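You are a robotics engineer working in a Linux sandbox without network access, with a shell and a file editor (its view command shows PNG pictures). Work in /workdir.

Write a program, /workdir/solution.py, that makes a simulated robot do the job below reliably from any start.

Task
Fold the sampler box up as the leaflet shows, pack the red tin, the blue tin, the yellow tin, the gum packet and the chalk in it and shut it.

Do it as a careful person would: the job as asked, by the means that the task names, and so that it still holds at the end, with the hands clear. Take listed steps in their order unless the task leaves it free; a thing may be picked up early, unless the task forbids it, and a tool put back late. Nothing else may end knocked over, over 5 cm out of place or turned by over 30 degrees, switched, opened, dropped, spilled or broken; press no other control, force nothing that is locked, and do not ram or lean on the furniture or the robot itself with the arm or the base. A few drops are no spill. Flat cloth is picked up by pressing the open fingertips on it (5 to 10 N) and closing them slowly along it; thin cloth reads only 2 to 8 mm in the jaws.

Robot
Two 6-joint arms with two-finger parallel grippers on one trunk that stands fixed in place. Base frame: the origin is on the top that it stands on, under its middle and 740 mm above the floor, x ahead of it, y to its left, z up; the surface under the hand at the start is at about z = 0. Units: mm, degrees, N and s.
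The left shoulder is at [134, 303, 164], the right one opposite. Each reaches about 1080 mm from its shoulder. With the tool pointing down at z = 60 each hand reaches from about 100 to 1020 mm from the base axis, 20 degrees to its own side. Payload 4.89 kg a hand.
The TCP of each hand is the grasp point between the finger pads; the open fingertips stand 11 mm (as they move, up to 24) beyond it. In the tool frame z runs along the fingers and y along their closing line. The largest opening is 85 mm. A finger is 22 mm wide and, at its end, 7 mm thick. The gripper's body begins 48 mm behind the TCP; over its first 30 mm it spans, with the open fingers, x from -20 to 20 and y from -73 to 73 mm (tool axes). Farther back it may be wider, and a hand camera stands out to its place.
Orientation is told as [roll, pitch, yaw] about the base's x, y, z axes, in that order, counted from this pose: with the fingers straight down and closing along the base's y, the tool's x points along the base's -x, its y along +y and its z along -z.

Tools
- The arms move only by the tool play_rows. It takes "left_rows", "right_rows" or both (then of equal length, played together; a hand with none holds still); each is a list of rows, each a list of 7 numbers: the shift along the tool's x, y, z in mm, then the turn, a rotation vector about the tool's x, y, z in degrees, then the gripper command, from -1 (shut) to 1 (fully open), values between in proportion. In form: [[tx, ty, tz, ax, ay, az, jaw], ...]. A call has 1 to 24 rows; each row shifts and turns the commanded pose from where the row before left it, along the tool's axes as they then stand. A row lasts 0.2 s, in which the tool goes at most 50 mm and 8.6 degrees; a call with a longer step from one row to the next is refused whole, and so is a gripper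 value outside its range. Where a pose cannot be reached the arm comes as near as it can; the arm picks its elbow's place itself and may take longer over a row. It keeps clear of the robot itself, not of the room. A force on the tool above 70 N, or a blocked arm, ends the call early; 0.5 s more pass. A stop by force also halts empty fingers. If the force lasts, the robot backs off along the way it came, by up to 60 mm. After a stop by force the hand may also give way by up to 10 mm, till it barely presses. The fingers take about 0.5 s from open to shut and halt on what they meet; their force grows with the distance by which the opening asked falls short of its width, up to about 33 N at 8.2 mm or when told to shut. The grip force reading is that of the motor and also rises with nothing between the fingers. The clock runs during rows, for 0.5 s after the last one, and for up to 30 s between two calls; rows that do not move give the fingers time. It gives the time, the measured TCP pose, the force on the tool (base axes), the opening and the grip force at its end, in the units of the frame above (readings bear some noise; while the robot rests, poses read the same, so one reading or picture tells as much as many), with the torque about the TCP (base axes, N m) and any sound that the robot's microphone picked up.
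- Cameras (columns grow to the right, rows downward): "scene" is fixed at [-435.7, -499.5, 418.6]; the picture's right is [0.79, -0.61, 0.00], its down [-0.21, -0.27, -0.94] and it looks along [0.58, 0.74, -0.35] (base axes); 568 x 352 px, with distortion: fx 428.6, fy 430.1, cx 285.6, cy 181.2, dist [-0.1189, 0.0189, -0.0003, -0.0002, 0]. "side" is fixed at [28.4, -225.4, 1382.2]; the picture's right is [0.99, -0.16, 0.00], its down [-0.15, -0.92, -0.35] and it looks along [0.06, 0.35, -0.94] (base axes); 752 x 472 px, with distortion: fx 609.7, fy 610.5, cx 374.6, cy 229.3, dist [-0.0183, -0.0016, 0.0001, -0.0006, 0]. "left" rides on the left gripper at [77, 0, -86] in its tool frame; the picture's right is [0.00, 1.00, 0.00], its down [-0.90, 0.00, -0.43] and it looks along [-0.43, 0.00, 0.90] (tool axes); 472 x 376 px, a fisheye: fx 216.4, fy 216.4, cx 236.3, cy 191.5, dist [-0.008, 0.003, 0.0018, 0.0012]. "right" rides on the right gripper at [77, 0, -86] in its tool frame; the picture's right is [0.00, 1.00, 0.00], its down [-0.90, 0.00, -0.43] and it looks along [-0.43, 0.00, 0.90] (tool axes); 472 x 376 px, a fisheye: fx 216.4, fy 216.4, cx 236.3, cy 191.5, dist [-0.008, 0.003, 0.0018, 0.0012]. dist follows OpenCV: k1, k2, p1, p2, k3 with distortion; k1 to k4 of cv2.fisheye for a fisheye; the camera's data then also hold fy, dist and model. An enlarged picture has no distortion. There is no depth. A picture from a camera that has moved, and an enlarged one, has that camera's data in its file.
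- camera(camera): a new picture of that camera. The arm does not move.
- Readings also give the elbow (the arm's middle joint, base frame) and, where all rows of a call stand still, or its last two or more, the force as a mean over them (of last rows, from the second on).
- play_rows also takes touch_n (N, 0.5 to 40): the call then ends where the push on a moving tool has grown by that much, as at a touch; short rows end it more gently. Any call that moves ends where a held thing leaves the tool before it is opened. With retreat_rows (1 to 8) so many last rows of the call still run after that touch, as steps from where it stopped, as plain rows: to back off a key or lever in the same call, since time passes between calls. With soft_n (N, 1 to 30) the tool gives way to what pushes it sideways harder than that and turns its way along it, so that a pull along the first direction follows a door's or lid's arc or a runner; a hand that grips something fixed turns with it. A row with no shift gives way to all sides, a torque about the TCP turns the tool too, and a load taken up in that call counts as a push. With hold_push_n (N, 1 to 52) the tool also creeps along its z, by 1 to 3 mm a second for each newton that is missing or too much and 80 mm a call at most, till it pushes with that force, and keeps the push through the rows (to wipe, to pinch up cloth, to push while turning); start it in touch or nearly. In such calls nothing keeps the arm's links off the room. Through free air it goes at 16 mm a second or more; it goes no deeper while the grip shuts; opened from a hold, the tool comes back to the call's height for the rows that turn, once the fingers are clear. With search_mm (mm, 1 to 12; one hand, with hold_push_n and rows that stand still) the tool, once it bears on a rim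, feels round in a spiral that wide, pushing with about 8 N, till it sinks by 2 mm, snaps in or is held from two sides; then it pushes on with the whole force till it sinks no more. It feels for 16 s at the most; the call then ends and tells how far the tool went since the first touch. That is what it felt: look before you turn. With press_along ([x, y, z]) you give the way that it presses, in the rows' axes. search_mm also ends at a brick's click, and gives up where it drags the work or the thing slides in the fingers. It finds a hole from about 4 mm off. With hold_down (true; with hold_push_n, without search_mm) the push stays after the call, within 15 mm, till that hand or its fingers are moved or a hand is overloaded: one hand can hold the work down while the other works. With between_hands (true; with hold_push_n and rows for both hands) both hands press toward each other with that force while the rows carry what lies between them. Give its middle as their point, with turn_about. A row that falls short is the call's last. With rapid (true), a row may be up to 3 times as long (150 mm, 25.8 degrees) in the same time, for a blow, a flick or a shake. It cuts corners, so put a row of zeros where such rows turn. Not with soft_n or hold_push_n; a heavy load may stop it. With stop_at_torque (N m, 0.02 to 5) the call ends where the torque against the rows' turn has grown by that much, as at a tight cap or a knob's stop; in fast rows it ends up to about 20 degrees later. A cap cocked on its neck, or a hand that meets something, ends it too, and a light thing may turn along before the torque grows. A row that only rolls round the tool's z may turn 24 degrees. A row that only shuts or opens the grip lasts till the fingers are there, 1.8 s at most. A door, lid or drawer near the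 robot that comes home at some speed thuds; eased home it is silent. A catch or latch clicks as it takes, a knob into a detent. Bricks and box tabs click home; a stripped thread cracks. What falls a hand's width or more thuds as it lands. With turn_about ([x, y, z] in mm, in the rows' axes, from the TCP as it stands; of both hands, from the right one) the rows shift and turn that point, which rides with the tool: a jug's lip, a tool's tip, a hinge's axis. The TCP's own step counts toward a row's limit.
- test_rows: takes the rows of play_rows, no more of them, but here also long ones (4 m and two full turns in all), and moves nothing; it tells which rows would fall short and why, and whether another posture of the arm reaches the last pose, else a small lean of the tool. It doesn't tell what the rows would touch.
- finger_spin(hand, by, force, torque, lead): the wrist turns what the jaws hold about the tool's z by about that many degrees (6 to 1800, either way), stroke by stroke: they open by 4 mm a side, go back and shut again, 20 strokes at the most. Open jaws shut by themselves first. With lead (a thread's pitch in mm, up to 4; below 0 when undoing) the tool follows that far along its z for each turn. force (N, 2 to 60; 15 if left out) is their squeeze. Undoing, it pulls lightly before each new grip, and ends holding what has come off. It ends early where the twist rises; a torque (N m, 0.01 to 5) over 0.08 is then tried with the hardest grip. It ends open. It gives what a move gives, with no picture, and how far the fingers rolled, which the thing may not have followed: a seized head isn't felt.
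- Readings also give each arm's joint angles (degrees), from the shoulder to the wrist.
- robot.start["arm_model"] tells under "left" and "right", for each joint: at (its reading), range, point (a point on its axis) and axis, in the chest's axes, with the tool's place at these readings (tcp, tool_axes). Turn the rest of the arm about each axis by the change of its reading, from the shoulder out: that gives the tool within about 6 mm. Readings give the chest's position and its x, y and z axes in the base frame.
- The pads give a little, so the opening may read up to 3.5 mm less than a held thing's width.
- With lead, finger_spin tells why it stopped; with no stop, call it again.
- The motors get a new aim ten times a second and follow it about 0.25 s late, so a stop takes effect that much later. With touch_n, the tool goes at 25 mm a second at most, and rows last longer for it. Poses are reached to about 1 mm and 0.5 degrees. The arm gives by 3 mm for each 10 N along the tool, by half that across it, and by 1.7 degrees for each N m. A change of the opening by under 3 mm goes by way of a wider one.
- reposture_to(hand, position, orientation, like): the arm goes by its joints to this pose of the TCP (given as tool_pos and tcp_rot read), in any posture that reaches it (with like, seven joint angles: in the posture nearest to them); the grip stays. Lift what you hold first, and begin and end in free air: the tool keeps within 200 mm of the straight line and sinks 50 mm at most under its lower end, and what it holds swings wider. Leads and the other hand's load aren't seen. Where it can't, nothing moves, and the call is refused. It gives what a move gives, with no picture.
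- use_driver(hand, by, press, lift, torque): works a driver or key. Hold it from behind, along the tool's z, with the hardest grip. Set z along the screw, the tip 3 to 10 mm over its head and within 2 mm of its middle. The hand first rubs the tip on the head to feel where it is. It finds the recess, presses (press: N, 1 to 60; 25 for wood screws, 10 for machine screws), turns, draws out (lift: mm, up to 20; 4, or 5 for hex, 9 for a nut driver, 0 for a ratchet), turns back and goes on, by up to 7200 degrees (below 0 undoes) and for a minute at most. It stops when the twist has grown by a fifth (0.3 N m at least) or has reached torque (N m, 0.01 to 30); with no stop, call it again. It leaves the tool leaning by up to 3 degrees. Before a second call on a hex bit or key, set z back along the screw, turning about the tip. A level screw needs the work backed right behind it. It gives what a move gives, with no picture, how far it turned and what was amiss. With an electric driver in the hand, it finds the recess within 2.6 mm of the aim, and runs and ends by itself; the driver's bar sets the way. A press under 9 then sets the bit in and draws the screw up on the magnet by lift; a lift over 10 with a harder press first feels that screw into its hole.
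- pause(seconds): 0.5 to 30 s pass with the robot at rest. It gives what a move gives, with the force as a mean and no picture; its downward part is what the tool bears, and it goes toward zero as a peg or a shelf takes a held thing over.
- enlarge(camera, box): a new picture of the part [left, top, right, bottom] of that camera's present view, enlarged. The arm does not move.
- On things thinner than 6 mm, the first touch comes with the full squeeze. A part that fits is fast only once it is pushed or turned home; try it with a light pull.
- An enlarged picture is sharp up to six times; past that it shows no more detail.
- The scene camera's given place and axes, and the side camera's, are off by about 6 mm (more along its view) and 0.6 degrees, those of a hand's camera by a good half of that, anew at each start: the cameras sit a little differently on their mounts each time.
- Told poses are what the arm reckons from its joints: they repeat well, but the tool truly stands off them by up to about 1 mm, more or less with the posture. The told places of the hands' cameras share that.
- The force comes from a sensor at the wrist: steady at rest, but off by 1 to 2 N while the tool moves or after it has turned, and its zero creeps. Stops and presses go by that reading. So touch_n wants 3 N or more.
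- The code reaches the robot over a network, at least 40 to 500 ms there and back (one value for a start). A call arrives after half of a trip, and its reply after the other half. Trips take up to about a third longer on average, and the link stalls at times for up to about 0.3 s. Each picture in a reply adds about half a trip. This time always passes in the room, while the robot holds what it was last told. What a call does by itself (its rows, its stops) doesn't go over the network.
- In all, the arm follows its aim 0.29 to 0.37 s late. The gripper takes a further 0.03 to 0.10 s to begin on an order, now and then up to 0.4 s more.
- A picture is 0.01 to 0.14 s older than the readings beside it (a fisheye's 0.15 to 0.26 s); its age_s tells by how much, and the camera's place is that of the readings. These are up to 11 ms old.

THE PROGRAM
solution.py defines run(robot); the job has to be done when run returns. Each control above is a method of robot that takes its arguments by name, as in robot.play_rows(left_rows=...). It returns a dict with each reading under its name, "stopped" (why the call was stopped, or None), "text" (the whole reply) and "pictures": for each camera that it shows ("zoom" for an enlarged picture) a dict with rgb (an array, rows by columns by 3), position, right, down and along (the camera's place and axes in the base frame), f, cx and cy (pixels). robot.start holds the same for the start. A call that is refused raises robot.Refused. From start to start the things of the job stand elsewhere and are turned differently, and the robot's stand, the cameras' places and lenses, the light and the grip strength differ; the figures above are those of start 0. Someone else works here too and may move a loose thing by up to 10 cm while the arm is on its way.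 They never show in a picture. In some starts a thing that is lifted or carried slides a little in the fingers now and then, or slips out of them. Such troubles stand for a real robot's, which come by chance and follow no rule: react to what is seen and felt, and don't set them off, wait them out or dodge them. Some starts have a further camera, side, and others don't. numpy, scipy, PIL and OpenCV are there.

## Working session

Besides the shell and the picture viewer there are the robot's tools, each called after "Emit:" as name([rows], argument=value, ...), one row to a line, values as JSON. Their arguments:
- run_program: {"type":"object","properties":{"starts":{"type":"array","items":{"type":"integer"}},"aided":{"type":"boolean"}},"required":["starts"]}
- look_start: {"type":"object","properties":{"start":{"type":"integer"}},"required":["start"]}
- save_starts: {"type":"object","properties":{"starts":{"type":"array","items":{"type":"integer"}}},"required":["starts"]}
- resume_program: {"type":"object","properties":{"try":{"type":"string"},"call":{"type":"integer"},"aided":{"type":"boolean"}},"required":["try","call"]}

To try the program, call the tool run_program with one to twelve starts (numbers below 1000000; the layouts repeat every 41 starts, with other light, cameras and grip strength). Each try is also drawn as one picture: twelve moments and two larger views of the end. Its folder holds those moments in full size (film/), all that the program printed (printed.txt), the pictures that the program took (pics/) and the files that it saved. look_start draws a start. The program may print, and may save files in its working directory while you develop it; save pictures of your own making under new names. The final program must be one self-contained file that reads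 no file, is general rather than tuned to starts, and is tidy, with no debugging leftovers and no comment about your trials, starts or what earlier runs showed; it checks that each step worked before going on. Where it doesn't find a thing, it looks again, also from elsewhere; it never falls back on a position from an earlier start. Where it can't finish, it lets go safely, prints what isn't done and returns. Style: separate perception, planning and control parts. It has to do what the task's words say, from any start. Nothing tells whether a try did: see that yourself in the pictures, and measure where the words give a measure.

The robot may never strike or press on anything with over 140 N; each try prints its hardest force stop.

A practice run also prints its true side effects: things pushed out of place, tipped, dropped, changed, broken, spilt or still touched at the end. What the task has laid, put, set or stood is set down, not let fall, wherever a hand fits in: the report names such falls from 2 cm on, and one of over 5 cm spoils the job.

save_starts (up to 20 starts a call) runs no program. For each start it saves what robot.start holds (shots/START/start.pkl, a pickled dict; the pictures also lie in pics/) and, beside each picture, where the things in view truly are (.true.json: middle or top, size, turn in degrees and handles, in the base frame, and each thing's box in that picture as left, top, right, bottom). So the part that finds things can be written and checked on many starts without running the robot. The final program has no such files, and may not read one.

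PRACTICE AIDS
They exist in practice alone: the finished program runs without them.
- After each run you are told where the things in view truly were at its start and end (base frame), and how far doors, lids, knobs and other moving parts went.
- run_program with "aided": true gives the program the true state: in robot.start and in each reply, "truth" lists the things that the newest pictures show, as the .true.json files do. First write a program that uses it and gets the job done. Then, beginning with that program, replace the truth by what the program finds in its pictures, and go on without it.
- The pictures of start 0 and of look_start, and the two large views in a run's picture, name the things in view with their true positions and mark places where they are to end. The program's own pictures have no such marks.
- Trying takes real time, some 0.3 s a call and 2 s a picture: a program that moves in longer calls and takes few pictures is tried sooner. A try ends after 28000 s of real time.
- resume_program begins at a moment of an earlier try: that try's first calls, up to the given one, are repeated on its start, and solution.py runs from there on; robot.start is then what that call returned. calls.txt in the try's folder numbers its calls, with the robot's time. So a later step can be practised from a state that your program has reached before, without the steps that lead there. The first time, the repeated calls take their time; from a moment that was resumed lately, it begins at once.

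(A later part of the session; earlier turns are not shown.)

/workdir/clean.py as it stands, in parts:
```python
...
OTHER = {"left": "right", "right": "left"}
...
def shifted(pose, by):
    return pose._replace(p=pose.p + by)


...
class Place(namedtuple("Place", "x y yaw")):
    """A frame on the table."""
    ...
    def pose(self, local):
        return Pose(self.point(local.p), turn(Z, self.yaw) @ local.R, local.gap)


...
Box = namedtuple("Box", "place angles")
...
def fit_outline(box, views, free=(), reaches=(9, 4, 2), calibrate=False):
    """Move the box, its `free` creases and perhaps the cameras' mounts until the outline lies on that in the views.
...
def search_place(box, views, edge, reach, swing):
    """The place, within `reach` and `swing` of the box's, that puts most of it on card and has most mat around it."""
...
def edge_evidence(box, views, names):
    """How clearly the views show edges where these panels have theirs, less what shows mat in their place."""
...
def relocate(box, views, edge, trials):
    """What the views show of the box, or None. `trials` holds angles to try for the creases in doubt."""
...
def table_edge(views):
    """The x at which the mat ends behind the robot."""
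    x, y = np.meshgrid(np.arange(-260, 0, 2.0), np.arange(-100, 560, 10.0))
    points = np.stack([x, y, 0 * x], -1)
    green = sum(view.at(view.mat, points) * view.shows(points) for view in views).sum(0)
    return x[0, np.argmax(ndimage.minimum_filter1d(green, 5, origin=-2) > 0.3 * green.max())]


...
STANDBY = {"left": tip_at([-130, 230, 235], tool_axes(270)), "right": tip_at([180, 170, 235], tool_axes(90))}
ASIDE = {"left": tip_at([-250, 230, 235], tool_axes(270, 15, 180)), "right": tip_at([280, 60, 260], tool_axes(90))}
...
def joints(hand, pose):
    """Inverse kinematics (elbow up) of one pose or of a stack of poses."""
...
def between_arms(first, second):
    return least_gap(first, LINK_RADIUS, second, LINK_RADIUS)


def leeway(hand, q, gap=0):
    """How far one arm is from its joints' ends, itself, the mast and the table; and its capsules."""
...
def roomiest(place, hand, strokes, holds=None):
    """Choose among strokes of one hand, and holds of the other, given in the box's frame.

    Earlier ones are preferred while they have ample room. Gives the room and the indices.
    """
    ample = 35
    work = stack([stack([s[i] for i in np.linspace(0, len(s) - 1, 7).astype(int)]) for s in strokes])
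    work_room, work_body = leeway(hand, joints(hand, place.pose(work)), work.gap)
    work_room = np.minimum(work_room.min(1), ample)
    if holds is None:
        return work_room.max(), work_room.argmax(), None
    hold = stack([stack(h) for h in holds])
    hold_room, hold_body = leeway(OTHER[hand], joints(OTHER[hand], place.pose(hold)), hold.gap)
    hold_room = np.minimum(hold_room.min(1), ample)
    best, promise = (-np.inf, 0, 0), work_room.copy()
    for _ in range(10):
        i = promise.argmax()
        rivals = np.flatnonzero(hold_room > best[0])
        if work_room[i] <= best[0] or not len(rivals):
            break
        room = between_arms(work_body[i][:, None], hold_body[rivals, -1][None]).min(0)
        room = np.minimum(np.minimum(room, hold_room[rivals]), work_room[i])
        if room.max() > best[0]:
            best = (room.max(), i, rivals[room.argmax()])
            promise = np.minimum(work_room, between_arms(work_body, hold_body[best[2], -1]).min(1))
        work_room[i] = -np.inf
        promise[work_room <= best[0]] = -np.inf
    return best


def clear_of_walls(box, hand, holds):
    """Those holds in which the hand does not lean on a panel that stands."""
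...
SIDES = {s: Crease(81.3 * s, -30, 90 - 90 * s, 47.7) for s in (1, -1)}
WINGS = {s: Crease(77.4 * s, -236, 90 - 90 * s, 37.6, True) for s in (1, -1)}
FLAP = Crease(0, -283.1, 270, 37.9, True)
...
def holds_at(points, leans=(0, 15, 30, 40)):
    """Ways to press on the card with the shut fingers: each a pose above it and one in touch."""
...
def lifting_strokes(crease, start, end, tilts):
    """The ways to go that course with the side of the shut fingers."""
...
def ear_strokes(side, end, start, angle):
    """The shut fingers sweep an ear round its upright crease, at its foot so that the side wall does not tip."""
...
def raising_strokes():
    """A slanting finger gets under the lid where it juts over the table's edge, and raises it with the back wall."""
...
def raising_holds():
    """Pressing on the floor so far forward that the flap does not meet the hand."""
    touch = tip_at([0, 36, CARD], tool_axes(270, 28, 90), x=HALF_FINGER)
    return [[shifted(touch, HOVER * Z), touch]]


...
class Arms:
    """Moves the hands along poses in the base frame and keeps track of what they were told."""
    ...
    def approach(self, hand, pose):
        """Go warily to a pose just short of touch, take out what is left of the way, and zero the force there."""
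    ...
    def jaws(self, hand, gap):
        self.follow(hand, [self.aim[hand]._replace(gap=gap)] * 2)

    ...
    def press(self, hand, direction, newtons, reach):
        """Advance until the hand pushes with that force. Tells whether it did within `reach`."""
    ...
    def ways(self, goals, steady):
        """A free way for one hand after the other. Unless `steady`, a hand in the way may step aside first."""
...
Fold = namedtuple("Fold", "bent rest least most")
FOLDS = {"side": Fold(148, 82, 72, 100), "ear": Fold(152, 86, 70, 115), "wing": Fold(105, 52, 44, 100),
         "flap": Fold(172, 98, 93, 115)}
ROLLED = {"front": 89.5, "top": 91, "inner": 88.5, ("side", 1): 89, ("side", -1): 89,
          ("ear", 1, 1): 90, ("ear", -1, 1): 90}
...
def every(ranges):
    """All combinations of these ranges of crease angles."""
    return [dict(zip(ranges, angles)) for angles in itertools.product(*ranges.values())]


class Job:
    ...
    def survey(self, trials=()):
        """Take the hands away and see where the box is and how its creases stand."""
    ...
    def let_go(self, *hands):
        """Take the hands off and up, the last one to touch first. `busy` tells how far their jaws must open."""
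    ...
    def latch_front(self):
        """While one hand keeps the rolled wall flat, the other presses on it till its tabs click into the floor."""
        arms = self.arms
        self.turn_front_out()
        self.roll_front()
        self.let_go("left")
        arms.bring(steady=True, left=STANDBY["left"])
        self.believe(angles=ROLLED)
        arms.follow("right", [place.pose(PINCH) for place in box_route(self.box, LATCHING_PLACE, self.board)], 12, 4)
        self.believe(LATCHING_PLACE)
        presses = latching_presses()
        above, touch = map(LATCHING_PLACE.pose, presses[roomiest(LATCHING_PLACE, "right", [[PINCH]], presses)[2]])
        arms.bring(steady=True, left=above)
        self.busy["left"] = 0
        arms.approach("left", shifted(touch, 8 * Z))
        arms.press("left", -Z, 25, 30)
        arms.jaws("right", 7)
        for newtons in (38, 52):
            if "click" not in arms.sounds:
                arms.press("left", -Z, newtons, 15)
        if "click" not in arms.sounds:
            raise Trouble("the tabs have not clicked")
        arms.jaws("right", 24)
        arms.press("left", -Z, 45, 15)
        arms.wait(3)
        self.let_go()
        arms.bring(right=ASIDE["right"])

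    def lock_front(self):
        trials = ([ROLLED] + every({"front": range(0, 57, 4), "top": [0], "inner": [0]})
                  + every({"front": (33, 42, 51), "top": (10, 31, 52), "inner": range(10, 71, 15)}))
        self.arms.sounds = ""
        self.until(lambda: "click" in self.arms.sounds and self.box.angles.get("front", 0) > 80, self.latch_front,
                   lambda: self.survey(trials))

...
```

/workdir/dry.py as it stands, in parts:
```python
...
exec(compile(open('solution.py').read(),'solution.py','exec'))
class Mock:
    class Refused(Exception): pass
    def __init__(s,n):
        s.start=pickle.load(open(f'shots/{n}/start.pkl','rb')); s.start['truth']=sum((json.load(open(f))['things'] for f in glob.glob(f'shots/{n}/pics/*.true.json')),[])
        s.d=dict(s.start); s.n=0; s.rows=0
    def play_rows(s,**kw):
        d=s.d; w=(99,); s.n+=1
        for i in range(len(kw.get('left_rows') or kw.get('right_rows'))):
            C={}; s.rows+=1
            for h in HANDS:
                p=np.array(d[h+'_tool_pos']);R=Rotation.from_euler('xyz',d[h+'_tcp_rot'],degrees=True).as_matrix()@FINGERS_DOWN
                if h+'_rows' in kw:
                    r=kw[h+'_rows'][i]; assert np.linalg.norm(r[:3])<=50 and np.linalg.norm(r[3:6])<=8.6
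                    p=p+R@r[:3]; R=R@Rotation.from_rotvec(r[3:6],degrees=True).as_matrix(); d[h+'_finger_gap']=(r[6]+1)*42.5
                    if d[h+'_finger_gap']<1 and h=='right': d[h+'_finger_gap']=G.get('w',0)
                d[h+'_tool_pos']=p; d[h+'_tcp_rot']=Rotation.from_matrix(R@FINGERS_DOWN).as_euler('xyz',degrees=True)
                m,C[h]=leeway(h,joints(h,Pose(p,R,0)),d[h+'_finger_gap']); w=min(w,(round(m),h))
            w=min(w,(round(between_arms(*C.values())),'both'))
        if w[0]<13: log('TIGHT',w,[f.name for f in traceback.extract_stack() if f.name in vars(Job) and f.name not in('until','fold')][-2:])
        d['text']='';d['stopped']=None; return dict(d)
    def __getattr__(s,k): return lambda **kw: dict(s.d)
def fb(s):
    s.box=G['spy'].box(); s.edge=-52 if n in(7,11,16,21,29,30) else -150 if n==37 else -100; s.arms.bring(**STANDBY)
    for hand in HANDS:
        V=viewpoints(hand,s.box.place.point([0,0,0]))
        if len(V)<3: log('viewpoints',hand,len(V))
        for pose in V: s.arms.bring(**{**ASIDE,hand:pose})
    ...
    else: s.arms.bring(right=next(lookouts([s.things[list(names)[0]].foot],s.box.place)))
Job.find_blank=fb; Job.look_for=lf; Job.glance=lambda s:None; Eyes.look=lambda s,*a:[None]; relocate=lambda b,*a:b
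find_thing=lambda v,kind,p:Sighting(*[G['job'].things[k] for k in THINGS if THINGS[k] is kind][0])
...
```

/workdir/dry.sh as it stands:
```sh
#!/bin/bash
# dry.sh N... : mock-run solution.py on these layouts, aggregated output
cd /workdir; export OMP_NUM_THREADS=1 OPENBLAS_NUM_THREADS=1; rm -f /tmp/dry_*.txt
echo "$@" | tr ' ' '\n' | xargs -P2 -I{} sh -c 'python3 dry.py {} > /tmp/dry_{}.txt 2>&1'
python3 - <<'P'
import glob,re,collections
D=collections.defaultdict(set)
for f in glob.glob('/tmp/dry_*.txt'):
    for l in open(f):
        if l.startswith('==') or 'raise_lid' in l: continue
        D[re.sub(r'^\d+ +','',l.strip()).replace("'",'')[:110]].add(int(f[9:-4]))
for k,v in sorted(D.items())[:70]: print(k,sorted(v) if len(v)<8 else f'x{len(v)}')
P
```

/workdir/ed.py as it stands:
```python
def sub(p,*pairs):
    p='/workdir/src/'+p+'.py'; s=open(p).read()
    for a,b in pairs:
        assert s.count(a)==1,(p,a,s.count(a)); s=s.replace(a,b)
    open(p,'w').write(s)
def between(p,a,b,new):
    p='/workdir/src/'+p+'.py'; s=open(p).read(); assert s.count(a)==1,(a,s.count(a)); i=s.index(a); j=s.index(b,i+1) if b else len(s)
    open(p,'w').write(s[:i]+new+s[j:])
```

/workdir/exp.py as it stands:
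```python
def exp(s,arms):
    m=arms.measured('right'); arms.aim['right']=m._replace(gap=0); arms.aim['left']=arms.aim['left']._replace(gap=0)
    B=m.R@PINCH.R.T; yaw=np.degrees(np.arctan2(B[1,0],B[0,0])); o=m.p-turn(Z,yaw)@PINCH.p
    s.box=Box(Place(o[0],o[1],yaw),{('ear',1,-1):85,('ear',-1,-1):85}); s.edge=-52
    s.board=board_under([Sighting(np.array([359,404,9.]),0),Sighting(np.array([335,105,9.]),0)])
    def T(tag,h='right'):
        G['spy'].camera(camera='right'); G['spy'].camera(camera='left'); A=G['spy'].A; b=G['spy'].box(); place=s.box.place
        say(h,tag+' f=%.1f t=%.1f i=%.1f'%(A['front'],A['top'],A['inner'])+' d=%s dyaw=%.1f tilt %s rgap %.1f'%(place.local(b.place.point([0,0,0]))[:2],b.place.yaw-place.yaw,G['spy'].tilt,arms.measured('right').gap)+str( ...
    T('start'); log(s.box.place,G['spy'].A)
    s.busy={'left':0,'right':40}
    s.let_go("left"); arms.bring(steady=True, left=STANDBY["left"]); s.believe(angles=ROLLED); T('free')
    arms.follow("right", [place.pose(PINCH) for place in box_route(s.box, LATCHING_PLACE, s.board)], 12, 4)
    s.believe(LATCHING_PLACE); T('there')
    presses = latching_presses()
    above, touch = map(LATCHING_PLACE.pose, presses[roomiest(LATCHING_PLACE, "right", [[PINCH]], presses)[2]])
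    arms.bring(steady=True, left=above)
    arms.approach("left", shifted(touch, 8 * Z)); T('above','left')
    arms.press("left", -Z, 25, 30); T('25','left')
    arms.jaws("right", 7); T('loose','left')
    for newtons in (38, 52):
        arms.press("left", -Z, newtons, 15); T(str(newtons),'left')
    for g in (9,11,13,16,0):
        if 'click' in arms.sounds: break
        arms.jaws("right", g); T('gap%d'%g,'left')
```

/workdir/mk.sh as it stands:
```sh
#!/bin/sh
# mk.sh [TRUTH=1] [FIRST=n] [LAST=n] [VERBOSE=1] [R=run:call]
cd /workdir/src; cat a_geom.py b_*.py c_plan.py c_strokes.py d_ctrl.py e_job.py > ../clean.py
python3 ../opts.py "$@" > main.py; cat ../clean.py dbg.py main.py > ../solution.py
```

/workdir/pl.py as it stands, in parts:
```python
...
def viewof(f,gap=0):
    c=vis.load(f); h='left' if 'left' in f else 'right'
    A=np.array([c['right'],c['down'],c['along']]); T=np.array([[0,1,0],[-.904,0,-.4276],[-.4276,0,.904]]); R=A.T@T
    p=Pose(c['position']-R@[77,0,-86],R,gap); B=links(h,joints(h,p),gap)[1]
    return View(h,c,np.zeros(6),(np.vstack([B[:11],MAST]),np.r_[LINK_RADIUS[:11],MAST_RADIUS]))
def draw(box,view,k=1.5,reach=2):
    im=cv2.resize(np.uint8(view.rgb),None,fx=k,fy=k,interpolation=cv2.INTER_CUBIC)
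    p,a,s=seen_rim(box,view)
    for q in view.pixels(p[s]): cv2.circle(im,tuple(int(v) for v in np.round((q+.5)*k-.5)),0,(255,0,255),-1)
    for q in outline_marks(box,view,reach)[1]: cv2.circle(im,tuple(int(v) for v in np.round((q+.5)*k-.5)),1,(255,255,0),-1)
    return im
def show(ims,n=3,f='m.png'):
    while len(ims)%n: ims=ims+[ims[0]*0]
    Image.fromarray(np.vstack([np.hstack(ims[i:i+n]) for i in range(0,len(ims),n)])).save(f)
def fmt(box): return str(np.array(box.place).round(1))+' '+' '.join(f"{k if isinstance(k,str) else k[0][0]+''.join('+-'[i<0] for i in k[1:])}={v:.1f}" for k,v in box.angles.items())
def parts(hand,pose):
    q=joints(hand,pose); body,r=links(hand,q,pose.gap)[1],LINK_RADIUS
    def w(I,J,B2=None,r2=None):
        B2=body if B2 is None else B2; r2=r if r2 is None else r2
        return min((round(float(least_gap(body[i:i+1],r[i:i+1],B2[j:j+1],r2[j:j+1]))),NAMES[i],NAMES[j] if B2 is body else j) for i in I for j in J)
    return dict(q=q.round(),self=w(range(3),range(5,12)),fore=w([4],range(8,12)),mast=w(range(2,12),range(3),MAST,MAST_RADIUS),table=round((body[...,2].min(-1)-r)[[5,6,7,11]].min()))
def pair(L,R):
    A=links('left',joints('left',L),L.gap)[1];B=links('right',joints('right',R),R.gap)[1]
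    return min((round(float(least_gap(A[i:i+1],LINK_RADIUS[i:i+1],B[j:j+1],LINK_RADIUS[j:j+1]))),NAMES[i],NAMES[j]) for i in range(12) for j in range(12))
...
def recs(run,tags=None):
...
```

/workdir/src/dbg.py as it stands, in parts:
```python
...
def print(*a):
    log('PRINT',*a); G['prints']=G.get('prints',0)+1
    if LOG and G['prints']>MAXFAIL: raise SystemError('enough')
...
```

```bash
cd /workdir; export OMP_NUM_THREADS=1; cat > t.py <<'E'
exec(open('ed.py').read())
sub('e_job',('''        arms.jaws("right", 7)
        for newtons in (38, 52):
            if "click" not in arms.sounds:
                arms.press("left", -Z, newtons, 15)
        if "click" not in arms.sounds:
            raise''','''        for gap, newtons in ((7, 38), (9, 45), (7, 52), (9, 52), (11, 52)):
            if "click" not in arms.sounds:
                arms.jaws("right", gap)
                arms.press("left", -Z, newtons, 15)
        if "click" not in arms.sounds:
            self.let_go("right")
            raise'''),
('''"""While one hand keeps the rolled wall flat, the other presses on it till its tabs click into the floor."""''','''"""While one hand loosely keeps the rolled wall flat, the other presses on it till its tabs click home."""'''))
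E
python3 t.py; python3 - <<'E'
for st in (153,147):
    L=[l.split() for l in open(f'/workdir/runs/063_start{st}/calls.txt')]
    out=[];k=0
    for i,l in enumerate(L):
        if l[3]=='camera' and L[i-1][3]!='camera': out.append(f"{k}|{l[0]}{'LR' if L[i+1:i+2] and L[i+1][3]=='camera' else 'r'}"); k=0
        elif l[3]=='play_rows': k+=1
    print(st,' '.join(out))
E
```

```text
153 4|6LR 2|11r 2|15r 2|19r 2|23r 2|27r 2|31r 2|35r 1|38r 1|41r 2|45LR 16|65LR 2|70LR 12|86LR 2|91LR 24|121LR 2|126LR 11|141LR 2|146LR 28|180LR 2|185LR 12|201LR 2|206LR 18|230LR 2|235LR 19|260LR 2|265LR 17|288LR 2|293LR 18|317LR 2|322LR 60|401LR 2|406LR 11|421LR 2|426LR 25|457LR 2|462LR 25|493LR 2|498LR 25|529LR 2|534LR 2|539LR 2|544LR 2|549LR 17|571LR 2|576r 4|583r 9|594LR 1|598r 2|602r 4|609r 9|620LR 1|624r 2|628r 1|632r 9|643LR 1|647r 2|651r 2|656r 9|667LR 1|671r 2|675r 4|682r 9|693LR 1|697r 1|700r 2|704LR 11|719LR 2|724LR 3|730LR 16|751LR 1|755LR 7|767LR
147 4|6LR 2|11r 2|15r 2|19r 2|23r 2|27r 2|31r 2|35r 2|39r 1|42r 1|45r 2|49LR 13|66LR 2|71LR 24|101LR 2|106LR 11|121LR 2|126LR 30|162LR 2|167LR 11|182LR 2|187LR 19|212LR 2|217LR 16|239LR 2|244LR 18|268LR 2|273LR 21|300LR 2|305LR 57|373LR 2|378LR 11|393LR 2|398LR 26|430LR 2|435LR 26|467LR 2|472LR 28|506LR 2|511LR 20|536LR 2|541r 4|548r 9|559LR 1|563r 2|567r 4|574r 9|585LR 1|589r 2|593r 4|600r 9|611LR 2|616r 2|620r 2|624r 4|631r 9|642LR 1|646r 2|650r 2|655r 9|666LR 1|670r 1|673r 2|677LR 12|693LR 2|698LR 3|704LR 17|726LR 1|730LR 10|745LR
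```

```bash
cd /workdir; export OMP_NUM_THREADS=1; nproc; cat > t.py <<'E'
exec(open('pl.py').read())
A={"front": 89.5, "top": 91, "inner": 88.5, ("side", 1): 89, ("side", -1): 89, ("ear", 1, 1): 90, ("ear", -1, 1): 90,("ear", 1, -1): 85, ("ear", -1, -1): 85,('wing',1):52,('wing',-1):52,'flap':98}
rs=np.random.RandomState(1)
for edge in (-48,-52,-56,-100,-150):
  for k in range(5 if edge>-60 else 2):
    place=Place(edge+203+rs.uniform(-4,4),205+rs.uniform(-4,4),-92+rs.uniform(-2,2)); box=Box(place,A)
    holds=clear_of_walls(box,'right',raising_holds()); S=raising_strokes(); room,i,j=roomiest(place,'left',S,holds)
    a=Arms.__new__(Arms); a.aim=dict(STANDBY); a.hurdles=None; t=time.time()
    g=dict(right=place.pose(holds[j][0]),left=place.pose(S[i][0]))
    try: W=a.ways(g,False); res=[(h,len(w)) for h,w in W]
    except Trouble: res='FAIL'
    print(edge,np.array(place),round(room),i,res,'%.1fs'%(time.time()-t),joints('left',g['left']).round(),round(leeway('left',joints('left',g['left']))[0]),pair(g['left'],g['right']))
print(joints('left',STANDBY['left']),joints('left',ASIDE['left']))
E
python3 t.py
```

```text
1
-48 [154.3 206.8 -94. ] 14 2 [('right', 14), ('left', 12)] 0.0s [130.  20. 111.  74. 111. -13.] 84 (135, 'base', 'kn')
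-48 [153.4 202.2 -93.6] 14 0 [('right', 14), ('left', 15)] 0.0s [141.  17. 118.  82. 126. -24.] 44 (137, 'base', 'kn')
-48 [152.5 203.8 -92.4] 14 2 [('right', 14), ('left', 12)] 0.0s [129.  22. 109.  73. 111. -13.] 84 (133, 'base', 'kn')
-48 [155.3 204.4 -91.3] 14 0 [('right', 14), ('left', 15)] 0.0s [139.  17. 117.  82. 125. -24.] 45 (133, 'base', 'kn')
-48 [152.6 208.  -93.9] 14 1 [('right', 14), ('left', 14)] 0.0s [136.  19. 114.  77. 118. -18.] 66 (132, 'base', 'kn')
-52 [152.4 204.3 -91.8] 14 0 [('right', 14), ('left', 15)] 0.0s [140.  17. 117.  82. 125. -24.] 45 (132, 'base', 'kn')
-52 [148.1 202.6 -90.8] 14 1 [('right', 14), ('left', 14)] 0.0s [134.  21. 110.  76. 117. -17.] 67 (129, 'base', 'kn')
-52 [154.7 203.5 -91.2] 14 2 [('right', 14), ('left', 12)] 0.0s [127.  22. 109.  73. 111. -12.] 84 (133, 'base', 'kn')
-52 [154.  208.2 -93.7] 14 2 [('right', 14), ('left', 12)] 0.0s [130.  21. 111.  74. 111. -13.] 84 (133, 'base', 'kn')
-52 [147.3 202.4 -90.5] 14 0 [('right', 14), ('left', 15)] 0.0s [139.  19. 115.  81. 125. -24.] 46 (128, 'base', 'kn')
-56 [143.8 204.4 -90.2] 14 2 [('right', 14), ('left', 12)] 0.0s [128.  23. 107.  72. 109. -12.] 87 (124, 'base', 'kn')
-56 [147.3 206.5 -92.7] 14 2 [('right', 14), ('left', 12)] 0.0s [129.  22. 109.  73. 110. -12.] 85 (128, 'base', 'kn')
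-56 [148.5 207.7 -93.9] 14 0 [('right', 14), ('left', 15)] 0.0s [143.  17. 118.  82. 125. -24.] 46 (130, 'base', 'kn')
-56 [149.  208.9 -91. ] 14 0 [('right', 14), ('left', 15)] 0.0s [140.  18. 116.  81. 125. -23.] 47 (125, 'base', 'kn')
-56 [145.2 207.3 -93.6] 14 2 [('right', 14), ('left', 12)] 0.0s [130.  21. 109.  73. 110. -12.] 85 (127, 'base', 'kn')
-100 [102.6 208.3 -92.8] 14 1 [('right', 14), ('left', 14)] 0.0s [139.  24. 105.  73. 114. -15.] 74 (99, 'base', 'kn')
-100 [101.3 202.  -93.9] 14 0 [('right', 13), ('left', 15)] 0.0s [145.  22. 110.  78. 123. -22.] 52 (105, 'base', 'kn')
-150 [ 54.4 202.7 -92.9] 14 0 [('right', 14), ('left', 15)] 0.0s [147.  27. 101.  74. 120. -20.] 58 (82, 'base', 'kn')
-150 [ 52.9 201.4 -91.7] 14 1 [('right', 14), ('left', 14)] 0.0s [141.  30.  96.  68. 112. -13.] 79 (81, 'base', 'kn')
[105.1 -37.6 127.6  90.1  90.   15.1] [134.9 -11.1 111.6  89.7 100.6  45.9]
```

```bash
cd /workdir; export OMP_NUM_THREADS=1; cat > t.py <<'E'
exec(open('pl.py').read())
A={"front": 89.5, "top": 91, "inner": 88.5, ("side", 1): 89, ("side", -1): 89, ("ear", 1, 1): 90, ("ear", -1, 1): 90,("ear", 1, -1): 85, ("ear", -1, -1): 85,('wing',1):52,('wing',-1):52,'flap':98}
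d='runs/063_start153'
F=sorted(glob.glob(d+'/pics/*.png'),key=lambda f:int(os.path.basename(f).split('_')[0])); F=dict(zip([int(l.split()[0]) for l in open(d+'/calls.txt') if ' camera' in l][::-1],F[::-1]))
edge=table_edge([viewof(F[6]),viewof(F[7])]); print(edge)
b=relocate(Box(Place(edge+203,205,-92),A),[viewof(F[529]),viewof(F[530])],edge,()); print(fmt(b))
rs=np.random.RandomState(1); n=0
for k in range(150):
    place=Place(b.place.x+rs.uniform(-4,4),b.place.y+rs.uniform(-4,4),b.place.yaw+rs.uniform(-1,1)); box=Box(place,b.angles)
    holds=clear_of_walls(box,'right',raising_holds()); S=raising_strokes(); room,i,j=roomiest(place,'left',S,holds)
    a=Arms.__new__(Arms); a.aim=dict(STANDBY); a.hurdles=None; t=time.time()
    g=dict(right=place.pose(holds[j][0]),left=place.pose(S[i][0]))
    try: W=a.ways(g,False); res=[(h,len(w)) for h,w in W]
    except Trouble: res='FAIL'
    if time.time()-t>.3 and n<8: n+=1; print(np.array(place),round(room),i,res,'%.1fs'%(time.time()-t),joints('left',g['left']).round(),joints('right',g['right']).round(),pair(g['left'],g['right']))
E
python3 t.py; sed -n 528,551p runs/063_start153/calls.txt | tr '\n' ';'
```

```text
-48.0
[160.3 203.  -92.4] front=87.4 top=91.2 inner=88.5 s+=89.7 s-=89.4 e++=90.0 e-+=90.0 e+-=85.0 e--=85.4 w+=49.3 w-=52.0 flap=98.0
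528 925.8 s pause;529 926.0 s camera;530 926.2 s camera;531 929.6 s play_rows;532 930.6 s play_rows;533 931.7 s pause;534 931.8 s camera;535 932.0 s camera;536 935.5 s play_rows;537 936.5 s play_rows;538 937.6 s pause;539 937.7 s camera;540 937.9 s camera;541 941.4 s play_rows;542 942.4 s play_rows;543 943.5 s pause;544 943.6 s camera;545 943.8 s camera;546 949.9 s play_rows;547 953.7 s play_rows;548 954.8 s pause;549 955.0 s camera;550 955.1 s camera;551 959.0 s play_rows;
```

```bash
cd /workdir; export OMP_NUM_THREADS=1; cat >> pl.py <<'E'
def clean_run(d):
    """pictures of a run of the clean file -> (F, edge, mounts, V(n))"""
    d='/workdir/runs/'+d; F=sorted(glob.glob(d+'/pics/*.png'),key=lambda f:int(os.path.basename(f).split('_')[0])); F=dict(zip([int(l.split()[0]) for l in open(d+'/calls.txt') if ' camera' in l][::-1],F[::-1]))
    V=[viewof(F[n]) for n in sorted(F)[:9]]; edge=table_edge(V[:2])
    box=search_place(Box(Place(25,200,0),{}),V[:2],edge,200,60); box=fit_outline(search_place(box,V,edge,150,12),V,reaches=(18,10))[0]; fit_outline(box,V,reaches=(12,6,3,2),calibrate=True)
    M={v.hand:v.mount for v in V}
    def get(*ns):
        W=[viewof(F[n]) for n in ns]
        for v in W: v.mount=M[v.hand]
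        return W
    return edge,M,get
E
cat > t.py <<'E'
exec(open('pl.py').read())
A={"front": 89.5, "top": 91, "inner": 88.5, ("side", 1): 89, ("side", -1): 89, ("ear", 1, 1): 90, ("ear", -1, 1): 90,("ear", 1, -1): 85, ("ear", -1, -1): 85,('wing',1):52,('wing',-1):52,'flap':98}
edge,M,get=clean_run('063_start153'); ims=[]
for n in (529,534,539,544):
    V=get(n,n+1); b=relocate(Box(Place(edge+203,205,-92),A),V,edge,[{'flap':a} for a in range(0,121,4)]); print(np.array(b.place),b.angles['flap'])
    print([round(edge_evidence(b._replace(angles={**b.angles,'flap':a}),V,['flap'])) for a in range(80,112,2)])
ims=[draw(b,v,3)[300:800,400:1100] for v in V]
show(ims,2)
import glob
for run in (61,62):
  for d in sorted(glob.glob(f'runs/0{run}_*')):
    st=int(d.split('start')[1]); R=[r for r in recs((run,st),['survey']) if r['ranges'] and list(r['ranges'][0])==['flap']]
    print(st,[(round(r['est'].angles['flap'],1),r['true'] and r['true'].angles.get('flap')) for r in R],end='; ')
E
python3 t.py | sed 's/np.float64//g'
```

```text
[159.1 204.7 -92.1] 92.0
[23, 28, 41, 51, 63, 83, 89, 88, 88, 86, 83, 77, 71, 67, 61, 57]
[159.2 204.7 -92.1] 92.0
[22, 30, 44, 54, 65, 86, 90, 88, 89, 86, 84, 77, 72, 67, 60, 57]
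[158.9 204.8 -92.2] 92.0
[22, 28, 43, 53, 65, 86, 90, 86, 84, 85, 80, 77, 74, 68, 62, 55]
[159.2 204.8 -92.1] 92.0
[21, 27, 38, 48, 61, 79, 88, 87, 87, 86, 83, 76, 71, 66, 61, 56]
104 [((100.0), 97.6)]; 67 [((100.0), 98.1)]; 77 []; 82 [((100.0), 96.3)]; 84 [((100.0), 97.1)]; 87 [((100.0), 98.8)]; 89 [((100.0), 98.2)]; 91 [((100.0), 97.9)]; 94 [((100.0), 98.8)]; 99 [((100.0), 98.2)]; 101 [((100.0), None)]; 107 [((100.0), None)]; 118 [((100.0), None)]; 121 [((100.0), None)]; 69 [((100.0), None)]; 76 [((100.0), None)]; 78 [((108.0), None)]; 86 []; 92 [((100.0), None)]; 97 [((100.0), None)]; 
```

View /workdir/m.png

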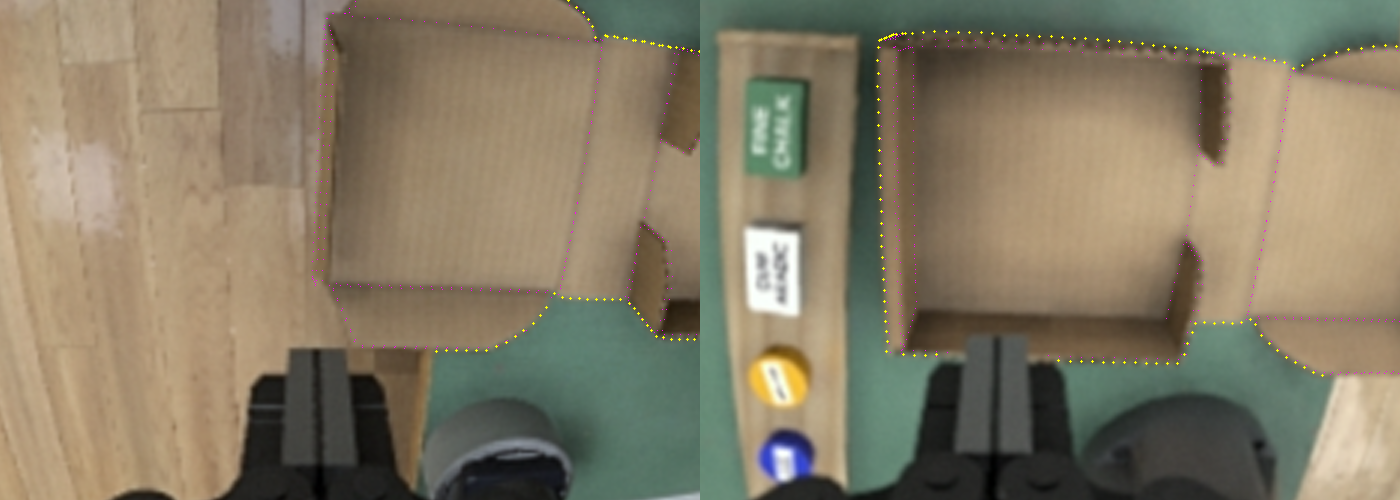

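```bash
cd /workdir; export OMP_NUM_THREADS=1; cat > rf.py <<'E'
exec(open('pl.py').read())
A={"front": 89.5, "top": 91, "inner": 88.5, ("side", 1): 89, ("side", -1): 89, ("ear", 1, 1): 90, ("ear", -1, 1): 90,("ear", 1, -1): 85, ("ear", -1, -1): 85,('wing',1):52,('wing',-1):52}
def test(tag,box,hand,strokes,holds):
    holds=clear_of_walls(box,OTHER[hand],holds); room,i,j=roomiest(box.place,hand,strokes,holds)
    g={OTHER[hand]:box.place.pose(holds[j][0]),hand:box.place.pose(strokes[i][0])}
    a=Arms.__new__(Arms); a.aim=dict(STANDBY); a.hurdles=None
    try: a.ways(g,False); res=''
    except Trouble: res='FAIL'
    return f"{tag}:{room:.0f}/{pair(g['left'],g['right'])[0]}{res}"
for edge in (-50,-100,-150):
    P=Place(edge+203,205,-92)
    print(edge,'flap',*[test(s,Box(P,{**A,'flap':s}),'left',lifting_strokes(FLAP,s,172,(0,)),holds_at([(0,-173)])) for s in (0,20,40,60,80,92)])
    for side in (1,-1):
        pts=[(side * u, v) for v in (-188, -175) for u in (10, -20)]
        print(edge,'wing',*[test(s,Box(P,{**A,('wing',side):s}),'left',lifting_strokes(WINGS[side],s,105,(0,-20,20,-35,35)),holds_at(pts)) for s in (0,20,40)])
    for side in (1,-1):
        pts=[(-side * u, v) for u in (15, 30) for v in (-30, -12)]; P=Place(max(10,edge+70),180,-8) if side<0 else Place(45,200,0)
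        print(edge,'side',*[test(s,Box(P,{('side',1):82,('side',side):s}),'right' if side>0 else 'left',lifting_strokes(SIDES[side],s,148,(0,15*side)),holds_at(pts)) for s in (0,20,45,70)])
    P=Place(max(20,edge+98),188,-96)
    for side,end in ((1,1),(-1,1),(-1,-1),(1,-1)):
        print(edge,'ear',*[test(s,Box(P,{('side',1):82,('side',-1):82,('ear',side,end):s}),'right' if end>0 else 'left',ear_strokes(side,end,s,152),holds_at([(-15 * side, -15 * end)], (0, 15, 30))) for s in (-60,-25,0)])
E
python3 rf.py
```

```text
-50 flap 0:20/56 20:20/57 40:20/58 60:20/60 80:20/64 92:20/66
-50 wing 0:35/41 20:35/42 40:35/43
-50 wing 0:35/51 20:35/49 40:35/47
-50 side 0:35/126 20:35/122 45:35/114 70:35/100
-50 side 0:35/40 20:35/40 45:35/40 70:35/42
-50 ear -60:35/82 -25:35/117 0:35/127
-50 ear -60:25/25 -25:29/35 0:29/52
-50 ear -60:-8/60 -25:11/72 0:20/116
-50 ear -60:5/-1FAIL -25:23/20 0:28/80
-100 flap 0:35/50 20:35/51 40:35/51 60:35/53 80:35/55 92:35/52
-100 wing 0:35/35 20:35/36 40:35/37
-100 wing 0:35/53 20:35/51 40:35/49
-100 side 0:35/126 20:35/122 45:35/114 70:35/100
-100 side 0:35/34 20:35/34 45:35/34 70:35/35
-100 ear -60:18/61 -25:33/110 0:35/127
-100 ear -60:10/10 -25:21/21 0:32/36
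-100 ear -60:16/104 -25:35/92 0:35/93
-100 ear -60:22/35 -25:25/54 0:35/93
-150 flap 0:13/50 20:13/50 40:13/50 60:13/50 80:13/48 92:13/45
-150 wing 0:35/40 20:35/39 40:35/37
-150 wing 0:35/41 20:35/39 40:35/38
-150 side 0:35/126 20:35/122 45:35/114 70:35/100
-150 side 0:35/34 20:35/34 45:35/34 70:35/35
-150 ear -60:18/61 -25:33/110 0:35/127
-150 ear -60:10/10 -25:21/21 0:32/36
-150 ear -60:16/104 -25:35/92 0:35/93
-150 ear -60:22/35 -25:25/54 0:35/93
```

```bash
cd /workdir; export OMP_NUM_THREADS=1; cat > t.py <<'E'
s=open('rf.py').read(); exec(s[:s.index('for edge in')])
A.update({'front':87.4,('wing',1):49.3})
for x in (155,157,159,161,163):
    P=Place(x,204.7,-92.1); print(x,*[test(s,Box(P,{**A,'flap':s}),'left',lifting_strokes(FLAP,s,172,(0,)),holds_at([(0,-173)])) for s in (0,92)])
box=Box(Place(159.1,204.7,-92.1),{**A,'flap':92}); S=lifting_strokes(FLAP,92,172,(0,)); H=clear_of_walls(box,'right',holds_at([(0,-173)])); r,i,j=roomiest(box.place,'left',S,H)
L,R=box.place.pose(S[i][0]),box.place.pose(H[j][0]); print(i,parts('left',L),parts('right',R),sep='\n')
E
python3 t.py
```

```text
155 0:18/56 92:18/66
157 0:17/54 92:17/54
159 0:16/55 92:16/55
161 0:15/55 92:15/7FAIL
163 0:14/56 92:14/8FAIL
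0
{'q': array([108., -24., 147., 123.,  90., 106.]), 'self': (78, 'up', 'w2'), 'fore': (175, 'fore', 'kn'), 'mast': (152, 'kn', 1), 'table': 158}
{'q': array([ 73.,  22., 110., 140.,  61., 108.]), 'self': (232, 'up', 'w2'), 'fore': (207, 'fore', 'cam'), 'mast': (47, 'w2', 2), 'table': 150}
```

```bash
cd /workdir; export OMP_NUM_THREADS=1; cat > t.py <<'E'
exec(open('ed.py').read())
sub('e_job',('Fold(172, 98, 93, 115)','Fold(172, 98, 82, 120)'))
sub('c_plan',('''        room = between_arms(work_body[i][:, None], hold_body[rivals, -1][None]).min(0)
        room = np.minimum(np.minimum(room, hold_room[rivals]), work_room[i])
''','''        at_work = between_arms(work_body[i][:, None], hold_body[rivals, -1][None]).min(0)
        hovering = between_arms(work_body[i, 0], hold_body[rivals, 0])
        room = np.minimum(np.min([at_work, hovering, hold_room[rivals]], 0), work_room[i])
'''))
s=open('dry.py').read()
s=s.replace("relocate=lambda b,*a:b","relocate=lambda b,*a:b._replace(place=Place(*(np.array(b.place)+RS.uniform(-1,1,3)*[4,4,1.2])))")
s=s.replace("class Mock:","RS=np.random.RandomState(int(time.time()))\nclass Mock:",1).replace("else -100;","else -100; s.edge+=RS.uniform(-5,6);")
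open('dry.py','w').write(s)
E
python3 t.py; python3 rf.py; ./mk.sh MAXFAIL=8; time ./dry.sh 30 37
```

```text
-50 flap 0:20/56 20:20/57 40:20/58 60:20/60 80:20/64 92:20/66
-50 wing 0:35/41 20:35/42 40:35/43
-50 wing 0:35/51 20:35/49 40:35/47
-50 side 0:35/126 20:35/122 45:35/114 70:35/100
-50 side 0:35/40 20:35/40 45:35/40 70:35/42
-50 ear -60:35/82 -25:35/117 0:35/127
-50 ear -60:25/25 -25:29/35 0:29/52
-50 ear -60:-8/60 -25:11/72 0:20/116
-50 ear -60:5/10 -25:23/32 0:28/80
-100 flap 0:35/50 20:35/51 40:35/51 60:35/53 80:35/55 92:35/52
-100 wing 0:35/35 20:35/36 40:35/37
-100 wing 0:35/53 20:35/51 40:35/49
-100 side 0:35/126 20:35/122 45:35/114 70:35/100
-100 side 0:35/81 20:35/82 45:35/84 70:35/35
-100 ear -60:18/61 -25:33/110 0:35/127
-100 ear -60:10/10 -25:21/21 0:32/36
-100 ear -60:16/104 -25:35/92 0:35/93
-100 ear -60:22/35 -25:25/54 0:35/93
-150 flap 0:13/50 20:13/50 40:13/50 60:13/50 80:13/48 92:13/45
-150 wing 0:35/40 20:35/39 40:35/37
-150 wing 0:35/41 20:35/39 40:35/38
-150 side 0:35/126 20:35/122 45:35/114 70:35/100
-150 side 0:35/81 20:35/82 45:35/84 70:35/35
-150 ear -60:18/61 -25:33/110 0:35/127
-150 ear -60:10/10 -25:21/21 0:32/36
-150 ear -60:16/104 -25:35/92 0:35/93
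-150 ear -60:22/35 -25:25/54 0:35/93
PRINT The box is folded, packed and shut. [30, 37]
front room 2 at x=12 [37]
room left 13 [37]
room left 14 [30, 37]
room left 17 [30]
room right 14 [37]
real	0m25.322s
user	0m41.232s
sys	0m1.049s
```

```bash
cd /workdir; export OMP_NUM_THREADS=1; cat > t.py <<'E'
exec(open('pl.py').read())
import collections
D=collections.defaultdict(list)
for run in (52,53,55,61,62):
  for d in sorted(glob.glob(f'runs/0{run}_*')):
    st=int(d.split('start')[1])
    for r in recs((run,st),['survey']):
        if r['ranges'] and r.get('est'):
            K=list(r['ranges'][0]); k=K[0]; tag=(k if isinstance(k,str) else k[0])+str(len(K))
            for kk in ([k] if k!='back' else ['back','lid']):
                t=r['true'] and r['true'].angles.get(kk,0)
                D[tag+(kk if k=='back' else '')].append((round(r['est'].angles[kk]),None if t is None else round(r['est'].angles[kk]-t)))
for k,v in D.items():
    print(k,'est',sorted(collections.Counter(a for a,b in v).items()));print('    err',sorted(collections.Counter(b for a,b in v if b is not None).items()))
E
python3 t.py | tr -d ' ' | sed 's/),(/ /g;s/,/:/g'
```

```text
side1est[(0:1 76:2 77:6 78:7 79:8 80:15 81:15 82:28 83:13 84:2)]
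err[(-7:1 -6:3 -5:7 -4:5 -3:14 -2:5 -1:6 0:28 1:8 2:2)]
ear1est[(80:5 81:1 84:95 85:55 87:1 88:34 89:1)]
err[(-4:2 -3:3 -2:1 -1:40 0:66 1:14 2:9 3:13 4:8)]
front7est[(1:4 26:1 49:1 54:1 55:1 88:4 89:19 90:22 91:1)]
err[(-6:1 -2:2 -1:4 0:23 1:15)]
wing1est[(41:1 43:1 45:6 46:19 47:8 48:1 49:6 50:7 51:15 52:14 53:9 54:6 55:1)]
err[(-10:1 -9:1 -8:1 -7:5 -6:13 -5:6 -3:5 -2:14 -1:10 0:9 2:1 46:1 47:2 48:1 51:2 52:4)]
flap1est[(92:2 96:2 100:40 104:3 108:1)]
err[(-6:2 -2:1 -1:1 0:1 1:8 2:15 3:6 4:4 5:1)]
back2backest[(41:1 42:1 43:2 44:6 45:10 46:7 47:26 48:5 50:1 51:2 52:1 53:17 54:11)]
err[(-3:1 -1:2 0:2 1:3 2:10 3:10 4:7 44:2 45:2 47:5 48:2 51:2 52:1 53:15 54:8)]
back2lidest[(6:3 7:20 8:5 9:3 11:1 12:7 13:11 14:12 15:13 16:4 17:5 18:3 19:1 20:2)]
err[(-11:1 -10:11 -9:11 -8:2 -7:1 -5:1 -4:11 -3:9 -2:10 -1:5 0:2 1:4 2:2 3:2)]
back6backest[(88:8 89:26 90:23 91:26 92:5 93:4 94:1)]
err[(-3:4 -2:15 -1:21 0:20 1:6 2:3 3:3)]
back6lidest[(57:1 59:2 60:5 61:8 62:17 63:7 64:3 65:1 76:2 77:1 80:2 88:4 90:33 91:4 92:3)]
err[(-4:1 -2:27 -1:7 0:9 1:9 2:14 3:3 4:2)]
```

```bash
cd /workdir; export OMP_NUM_THREADS=1; cat > t.py <<'E'
exec(open('ed.py').read())
sub('e_job',('Fold(148, 82, 72, 100)','Fold(148, 82, 68, 100)'),('Fold(105, 52, 44, 100)','Fold(105, 52, 36, 100)'))
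E
python3 t.py; ./mk.sh MAXFAIL=8; timeout 570 ./dry.sh $(seq 0 39)
```

```text
PRINT The box is folded, packed and shut. x40
TIGHT (11, right) [move_box, carry] [15]
TIGHT (12, right) [move_box, carry] [24]
TIGHT (12, right) [survey, let_go] [10, 15, 28]
TIGHT (8, left) [fold_sides_and_ears, fold_ear] [7]
front room 1 at x=50 [30]
front room 1 at x=8 [28]
front room 2 at x=12 [35, 37]
front room 2 at x=16 [4, 25]
front room 3 at x=10 [19]
front room 3 at x=8 [10, 15]
front room 4 at x=18 [17]
room left 14 x40
room left 15 [30]
room left 17 [7]
room left 18 [37]
room right 11 [15]
room right 12 [10, 15, 24, 26, 28]
room right 13 [19]
room right 14 [35, 37]
room right 15 [4, 9, 20, 25, 35]
room right 16 [2, 3, 6, 12, 17, 20, 28]
room right 17 [0, 8, 19, 24, 25, 28, 36]
room right 5 [8]
room right 7 [8]
```

```bash
cd /workdir; export OMP_NUM_THREADS=1; cat > t.py <<'E'
exec(open('pl.py').read())
edge,M,get=clean_run('063_start130')
s=open('exp.py').read()
s=s.replace("s.edge=-52","s.edge=%d; s.eyes.mounts={h:np.array(m) for h,m in %r.items()}"%(edge,{h:m.round(2).tolist() for h,m in M.items()}))
s=s[:s.index('    arms.approach("left", shifted(touch, 8')]+'''    s.busy['left']=0
    arms.approach("left", shifted(touch, 8 * Z))
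    arms.press("left", -Z, 25, 30); T('25','left')
    s.let_go('right'); T('right gone','left')
    trials = ([ROLLED] + every({"front": range(0, 57, 4), "top": [0], "inner": [0]})
                  + every({"front": (33, 42, 51), "top": (10, 31, 52), "inner": range(10, 71, 15)}))
    s.survey(trials)
    if 'click' not in arms.sounds: s.lock_front()
'''
open('exp.py','w').write(s)
E
python3 t.py; ./mk.sh EXP=1 VERBOSE=1
```

```text
(no output)
```

Emit:
resume_program(try="063_start130", call=371, aided=true)

```text
start 130: the program ran to its end; ended at 1300 s after 299 calls; force stops 0; side effects: sampler inner is still touched; sampler is still touched; picture: runs/065_start130/film.png
truly, at the start (base frame, mm): sampler box middle [146.0, 199.0, 2.0], turned 174.0 degrees; tin middle [359.0, 404.0, 18.0], turned -110.0 degrees; sampler box inside top [146.0, 197.0, 3.0], turned 174.0 degrees; tin middle [354.0, 334.0, 18.0], turned -95.0 degrees; tin middle [348.0, 264.0, 18.0], turned -80.0 degrees; gum packet middle [342.0, 187.0, 18.0], turned -95.0 degrees; chalk middle [335.0, 105.0, 18.0], turned -95.0 degrees; leaflet middle [601.0, 241.0, 133.0], turned -97.0 degrees; tube socket middle [409.0, -230.0, 21.0], turned -90.0 degrees; sampler box left back ear middle [240.0, 83.0, 2.0], turned to 0.0 degrees (shut 90.0, open 0.0); sampler box left lid wing middle [219.0, -19.0, 2.0], turned to 0.0 degrees (shut 90.0, open 0.0); yoke middle [334.0, -222.0, 16.0], turned -90.0 degrees; order board middle [347.0, 254.0, 7.0], turned -95.0 degrees; sampler box left side middle [251.0, 188.0, 2.0], turned to 0.0 degrees (shut 90.0, open 0.0); sampler box left front ear middle [262.0, 294.0, 2.0], turned to -0.0 degrees (shut 90.0, open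 0.0); empty paint tube middle [239.0, -198.0, 45.0], turned -90.0 degrees
truly, at the end (base frame, mm): sampler box middle [44.0, 167.0, 2.0], turned 74.0 degrees; tin middle [359.0, 404.0, 18.0], turned -110.0 degrees; sampler box inside top [43.0, 168.0, 3.0], turned 74.0 degrees; tin middle [354.0, 334.0, 18.0], turned -95.0 degrees; tin middle [348.0, 264.0, 18.0], turned -80.0 degrees; gum packet middle [342.0, 187.0, 18.0], turned -95.0 degrees; chalk middle [335.0, 105.0, 18.0], turned -95.0 degrees; sampler box inner wall middle [150.0, 137.0, 11.0], turned to 113.7 degrees (shut 90.0, open 0.0); sampler box back wall middle [-57.0, 196.0, 2.0], turned to -0.0 degrees (shut 90.0, open 0.0); sampler box front wall middle [146.0, 138.0, 2.0], turned to 0.1 degrees (shut 90.0, open 0.0); sampler box left front ear middle [107.0, 92.0, 29.0], turned to 84.5 degrees (shut 90.0, open 0.0); sampler box right back ear middle [-17.0, 245.0, 29.0], turned to 84.3 degrees (shut 90.0, open 0.0); sampler box left back ear middle [-49.0, 134.0, 28.0], turned to 83.9 degrees (shut 90.0, open 0.0); sampler box wall top middle [171.0, 131.0, 5.0], turned to 56.7 degrees (shut 90.0, open 0.0); sampler box right front ear middle [137.0, 198.0, 29.0], turned to 84.7 degrees (shut 90.0, open 0.0); sampler box left side middle [21.0, 86.0, 26.0], turned to 83.7 degrees (shut 90.0, open 0.0)
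truly, parts that move: sampler box left back ear turns from 90 (shut) to 0 (open) degrees: 0 at the start, 0 to 84.4 on the way, 83.9 at the end; sampler box left lid wing turns from 90 (shut) to 0 (open) degrees: 0 at the start, 0 to 0.1 on the way, 0 at the end; sampler box left side turns from 90 (shut) to 0 (open) degrees: 0 at the start, 0 to 91.4 on the way, 83.7 at the end; sampler box left front ear turns from 90 (shut) to 0 (open) degrees: -0 at the start, -0 to 94.9 on the way, 84.5 at the end; sampler box back wall turns from 90 (shut) to 0 (open) degrees: -0 at the start, -1.4 to 0.6 on the way, -0 at the end; sampler box inner wall turns from 90 (shut) to 0 (open) degrees: 121 at the start, 62.8 to 123.2 on the way, 113.7 at the end; sampler box front wall turns from 90 (shut) to 0 (open) degrees: 90.6 at the start, -0.1 to 91 on the way, 0.1 at the end; sampler box wall top turns from 90 (shut) to 0 (open) degrees: 58.4 at the start, 37.2 to 76.6 on the way, 56.7 at the end
```

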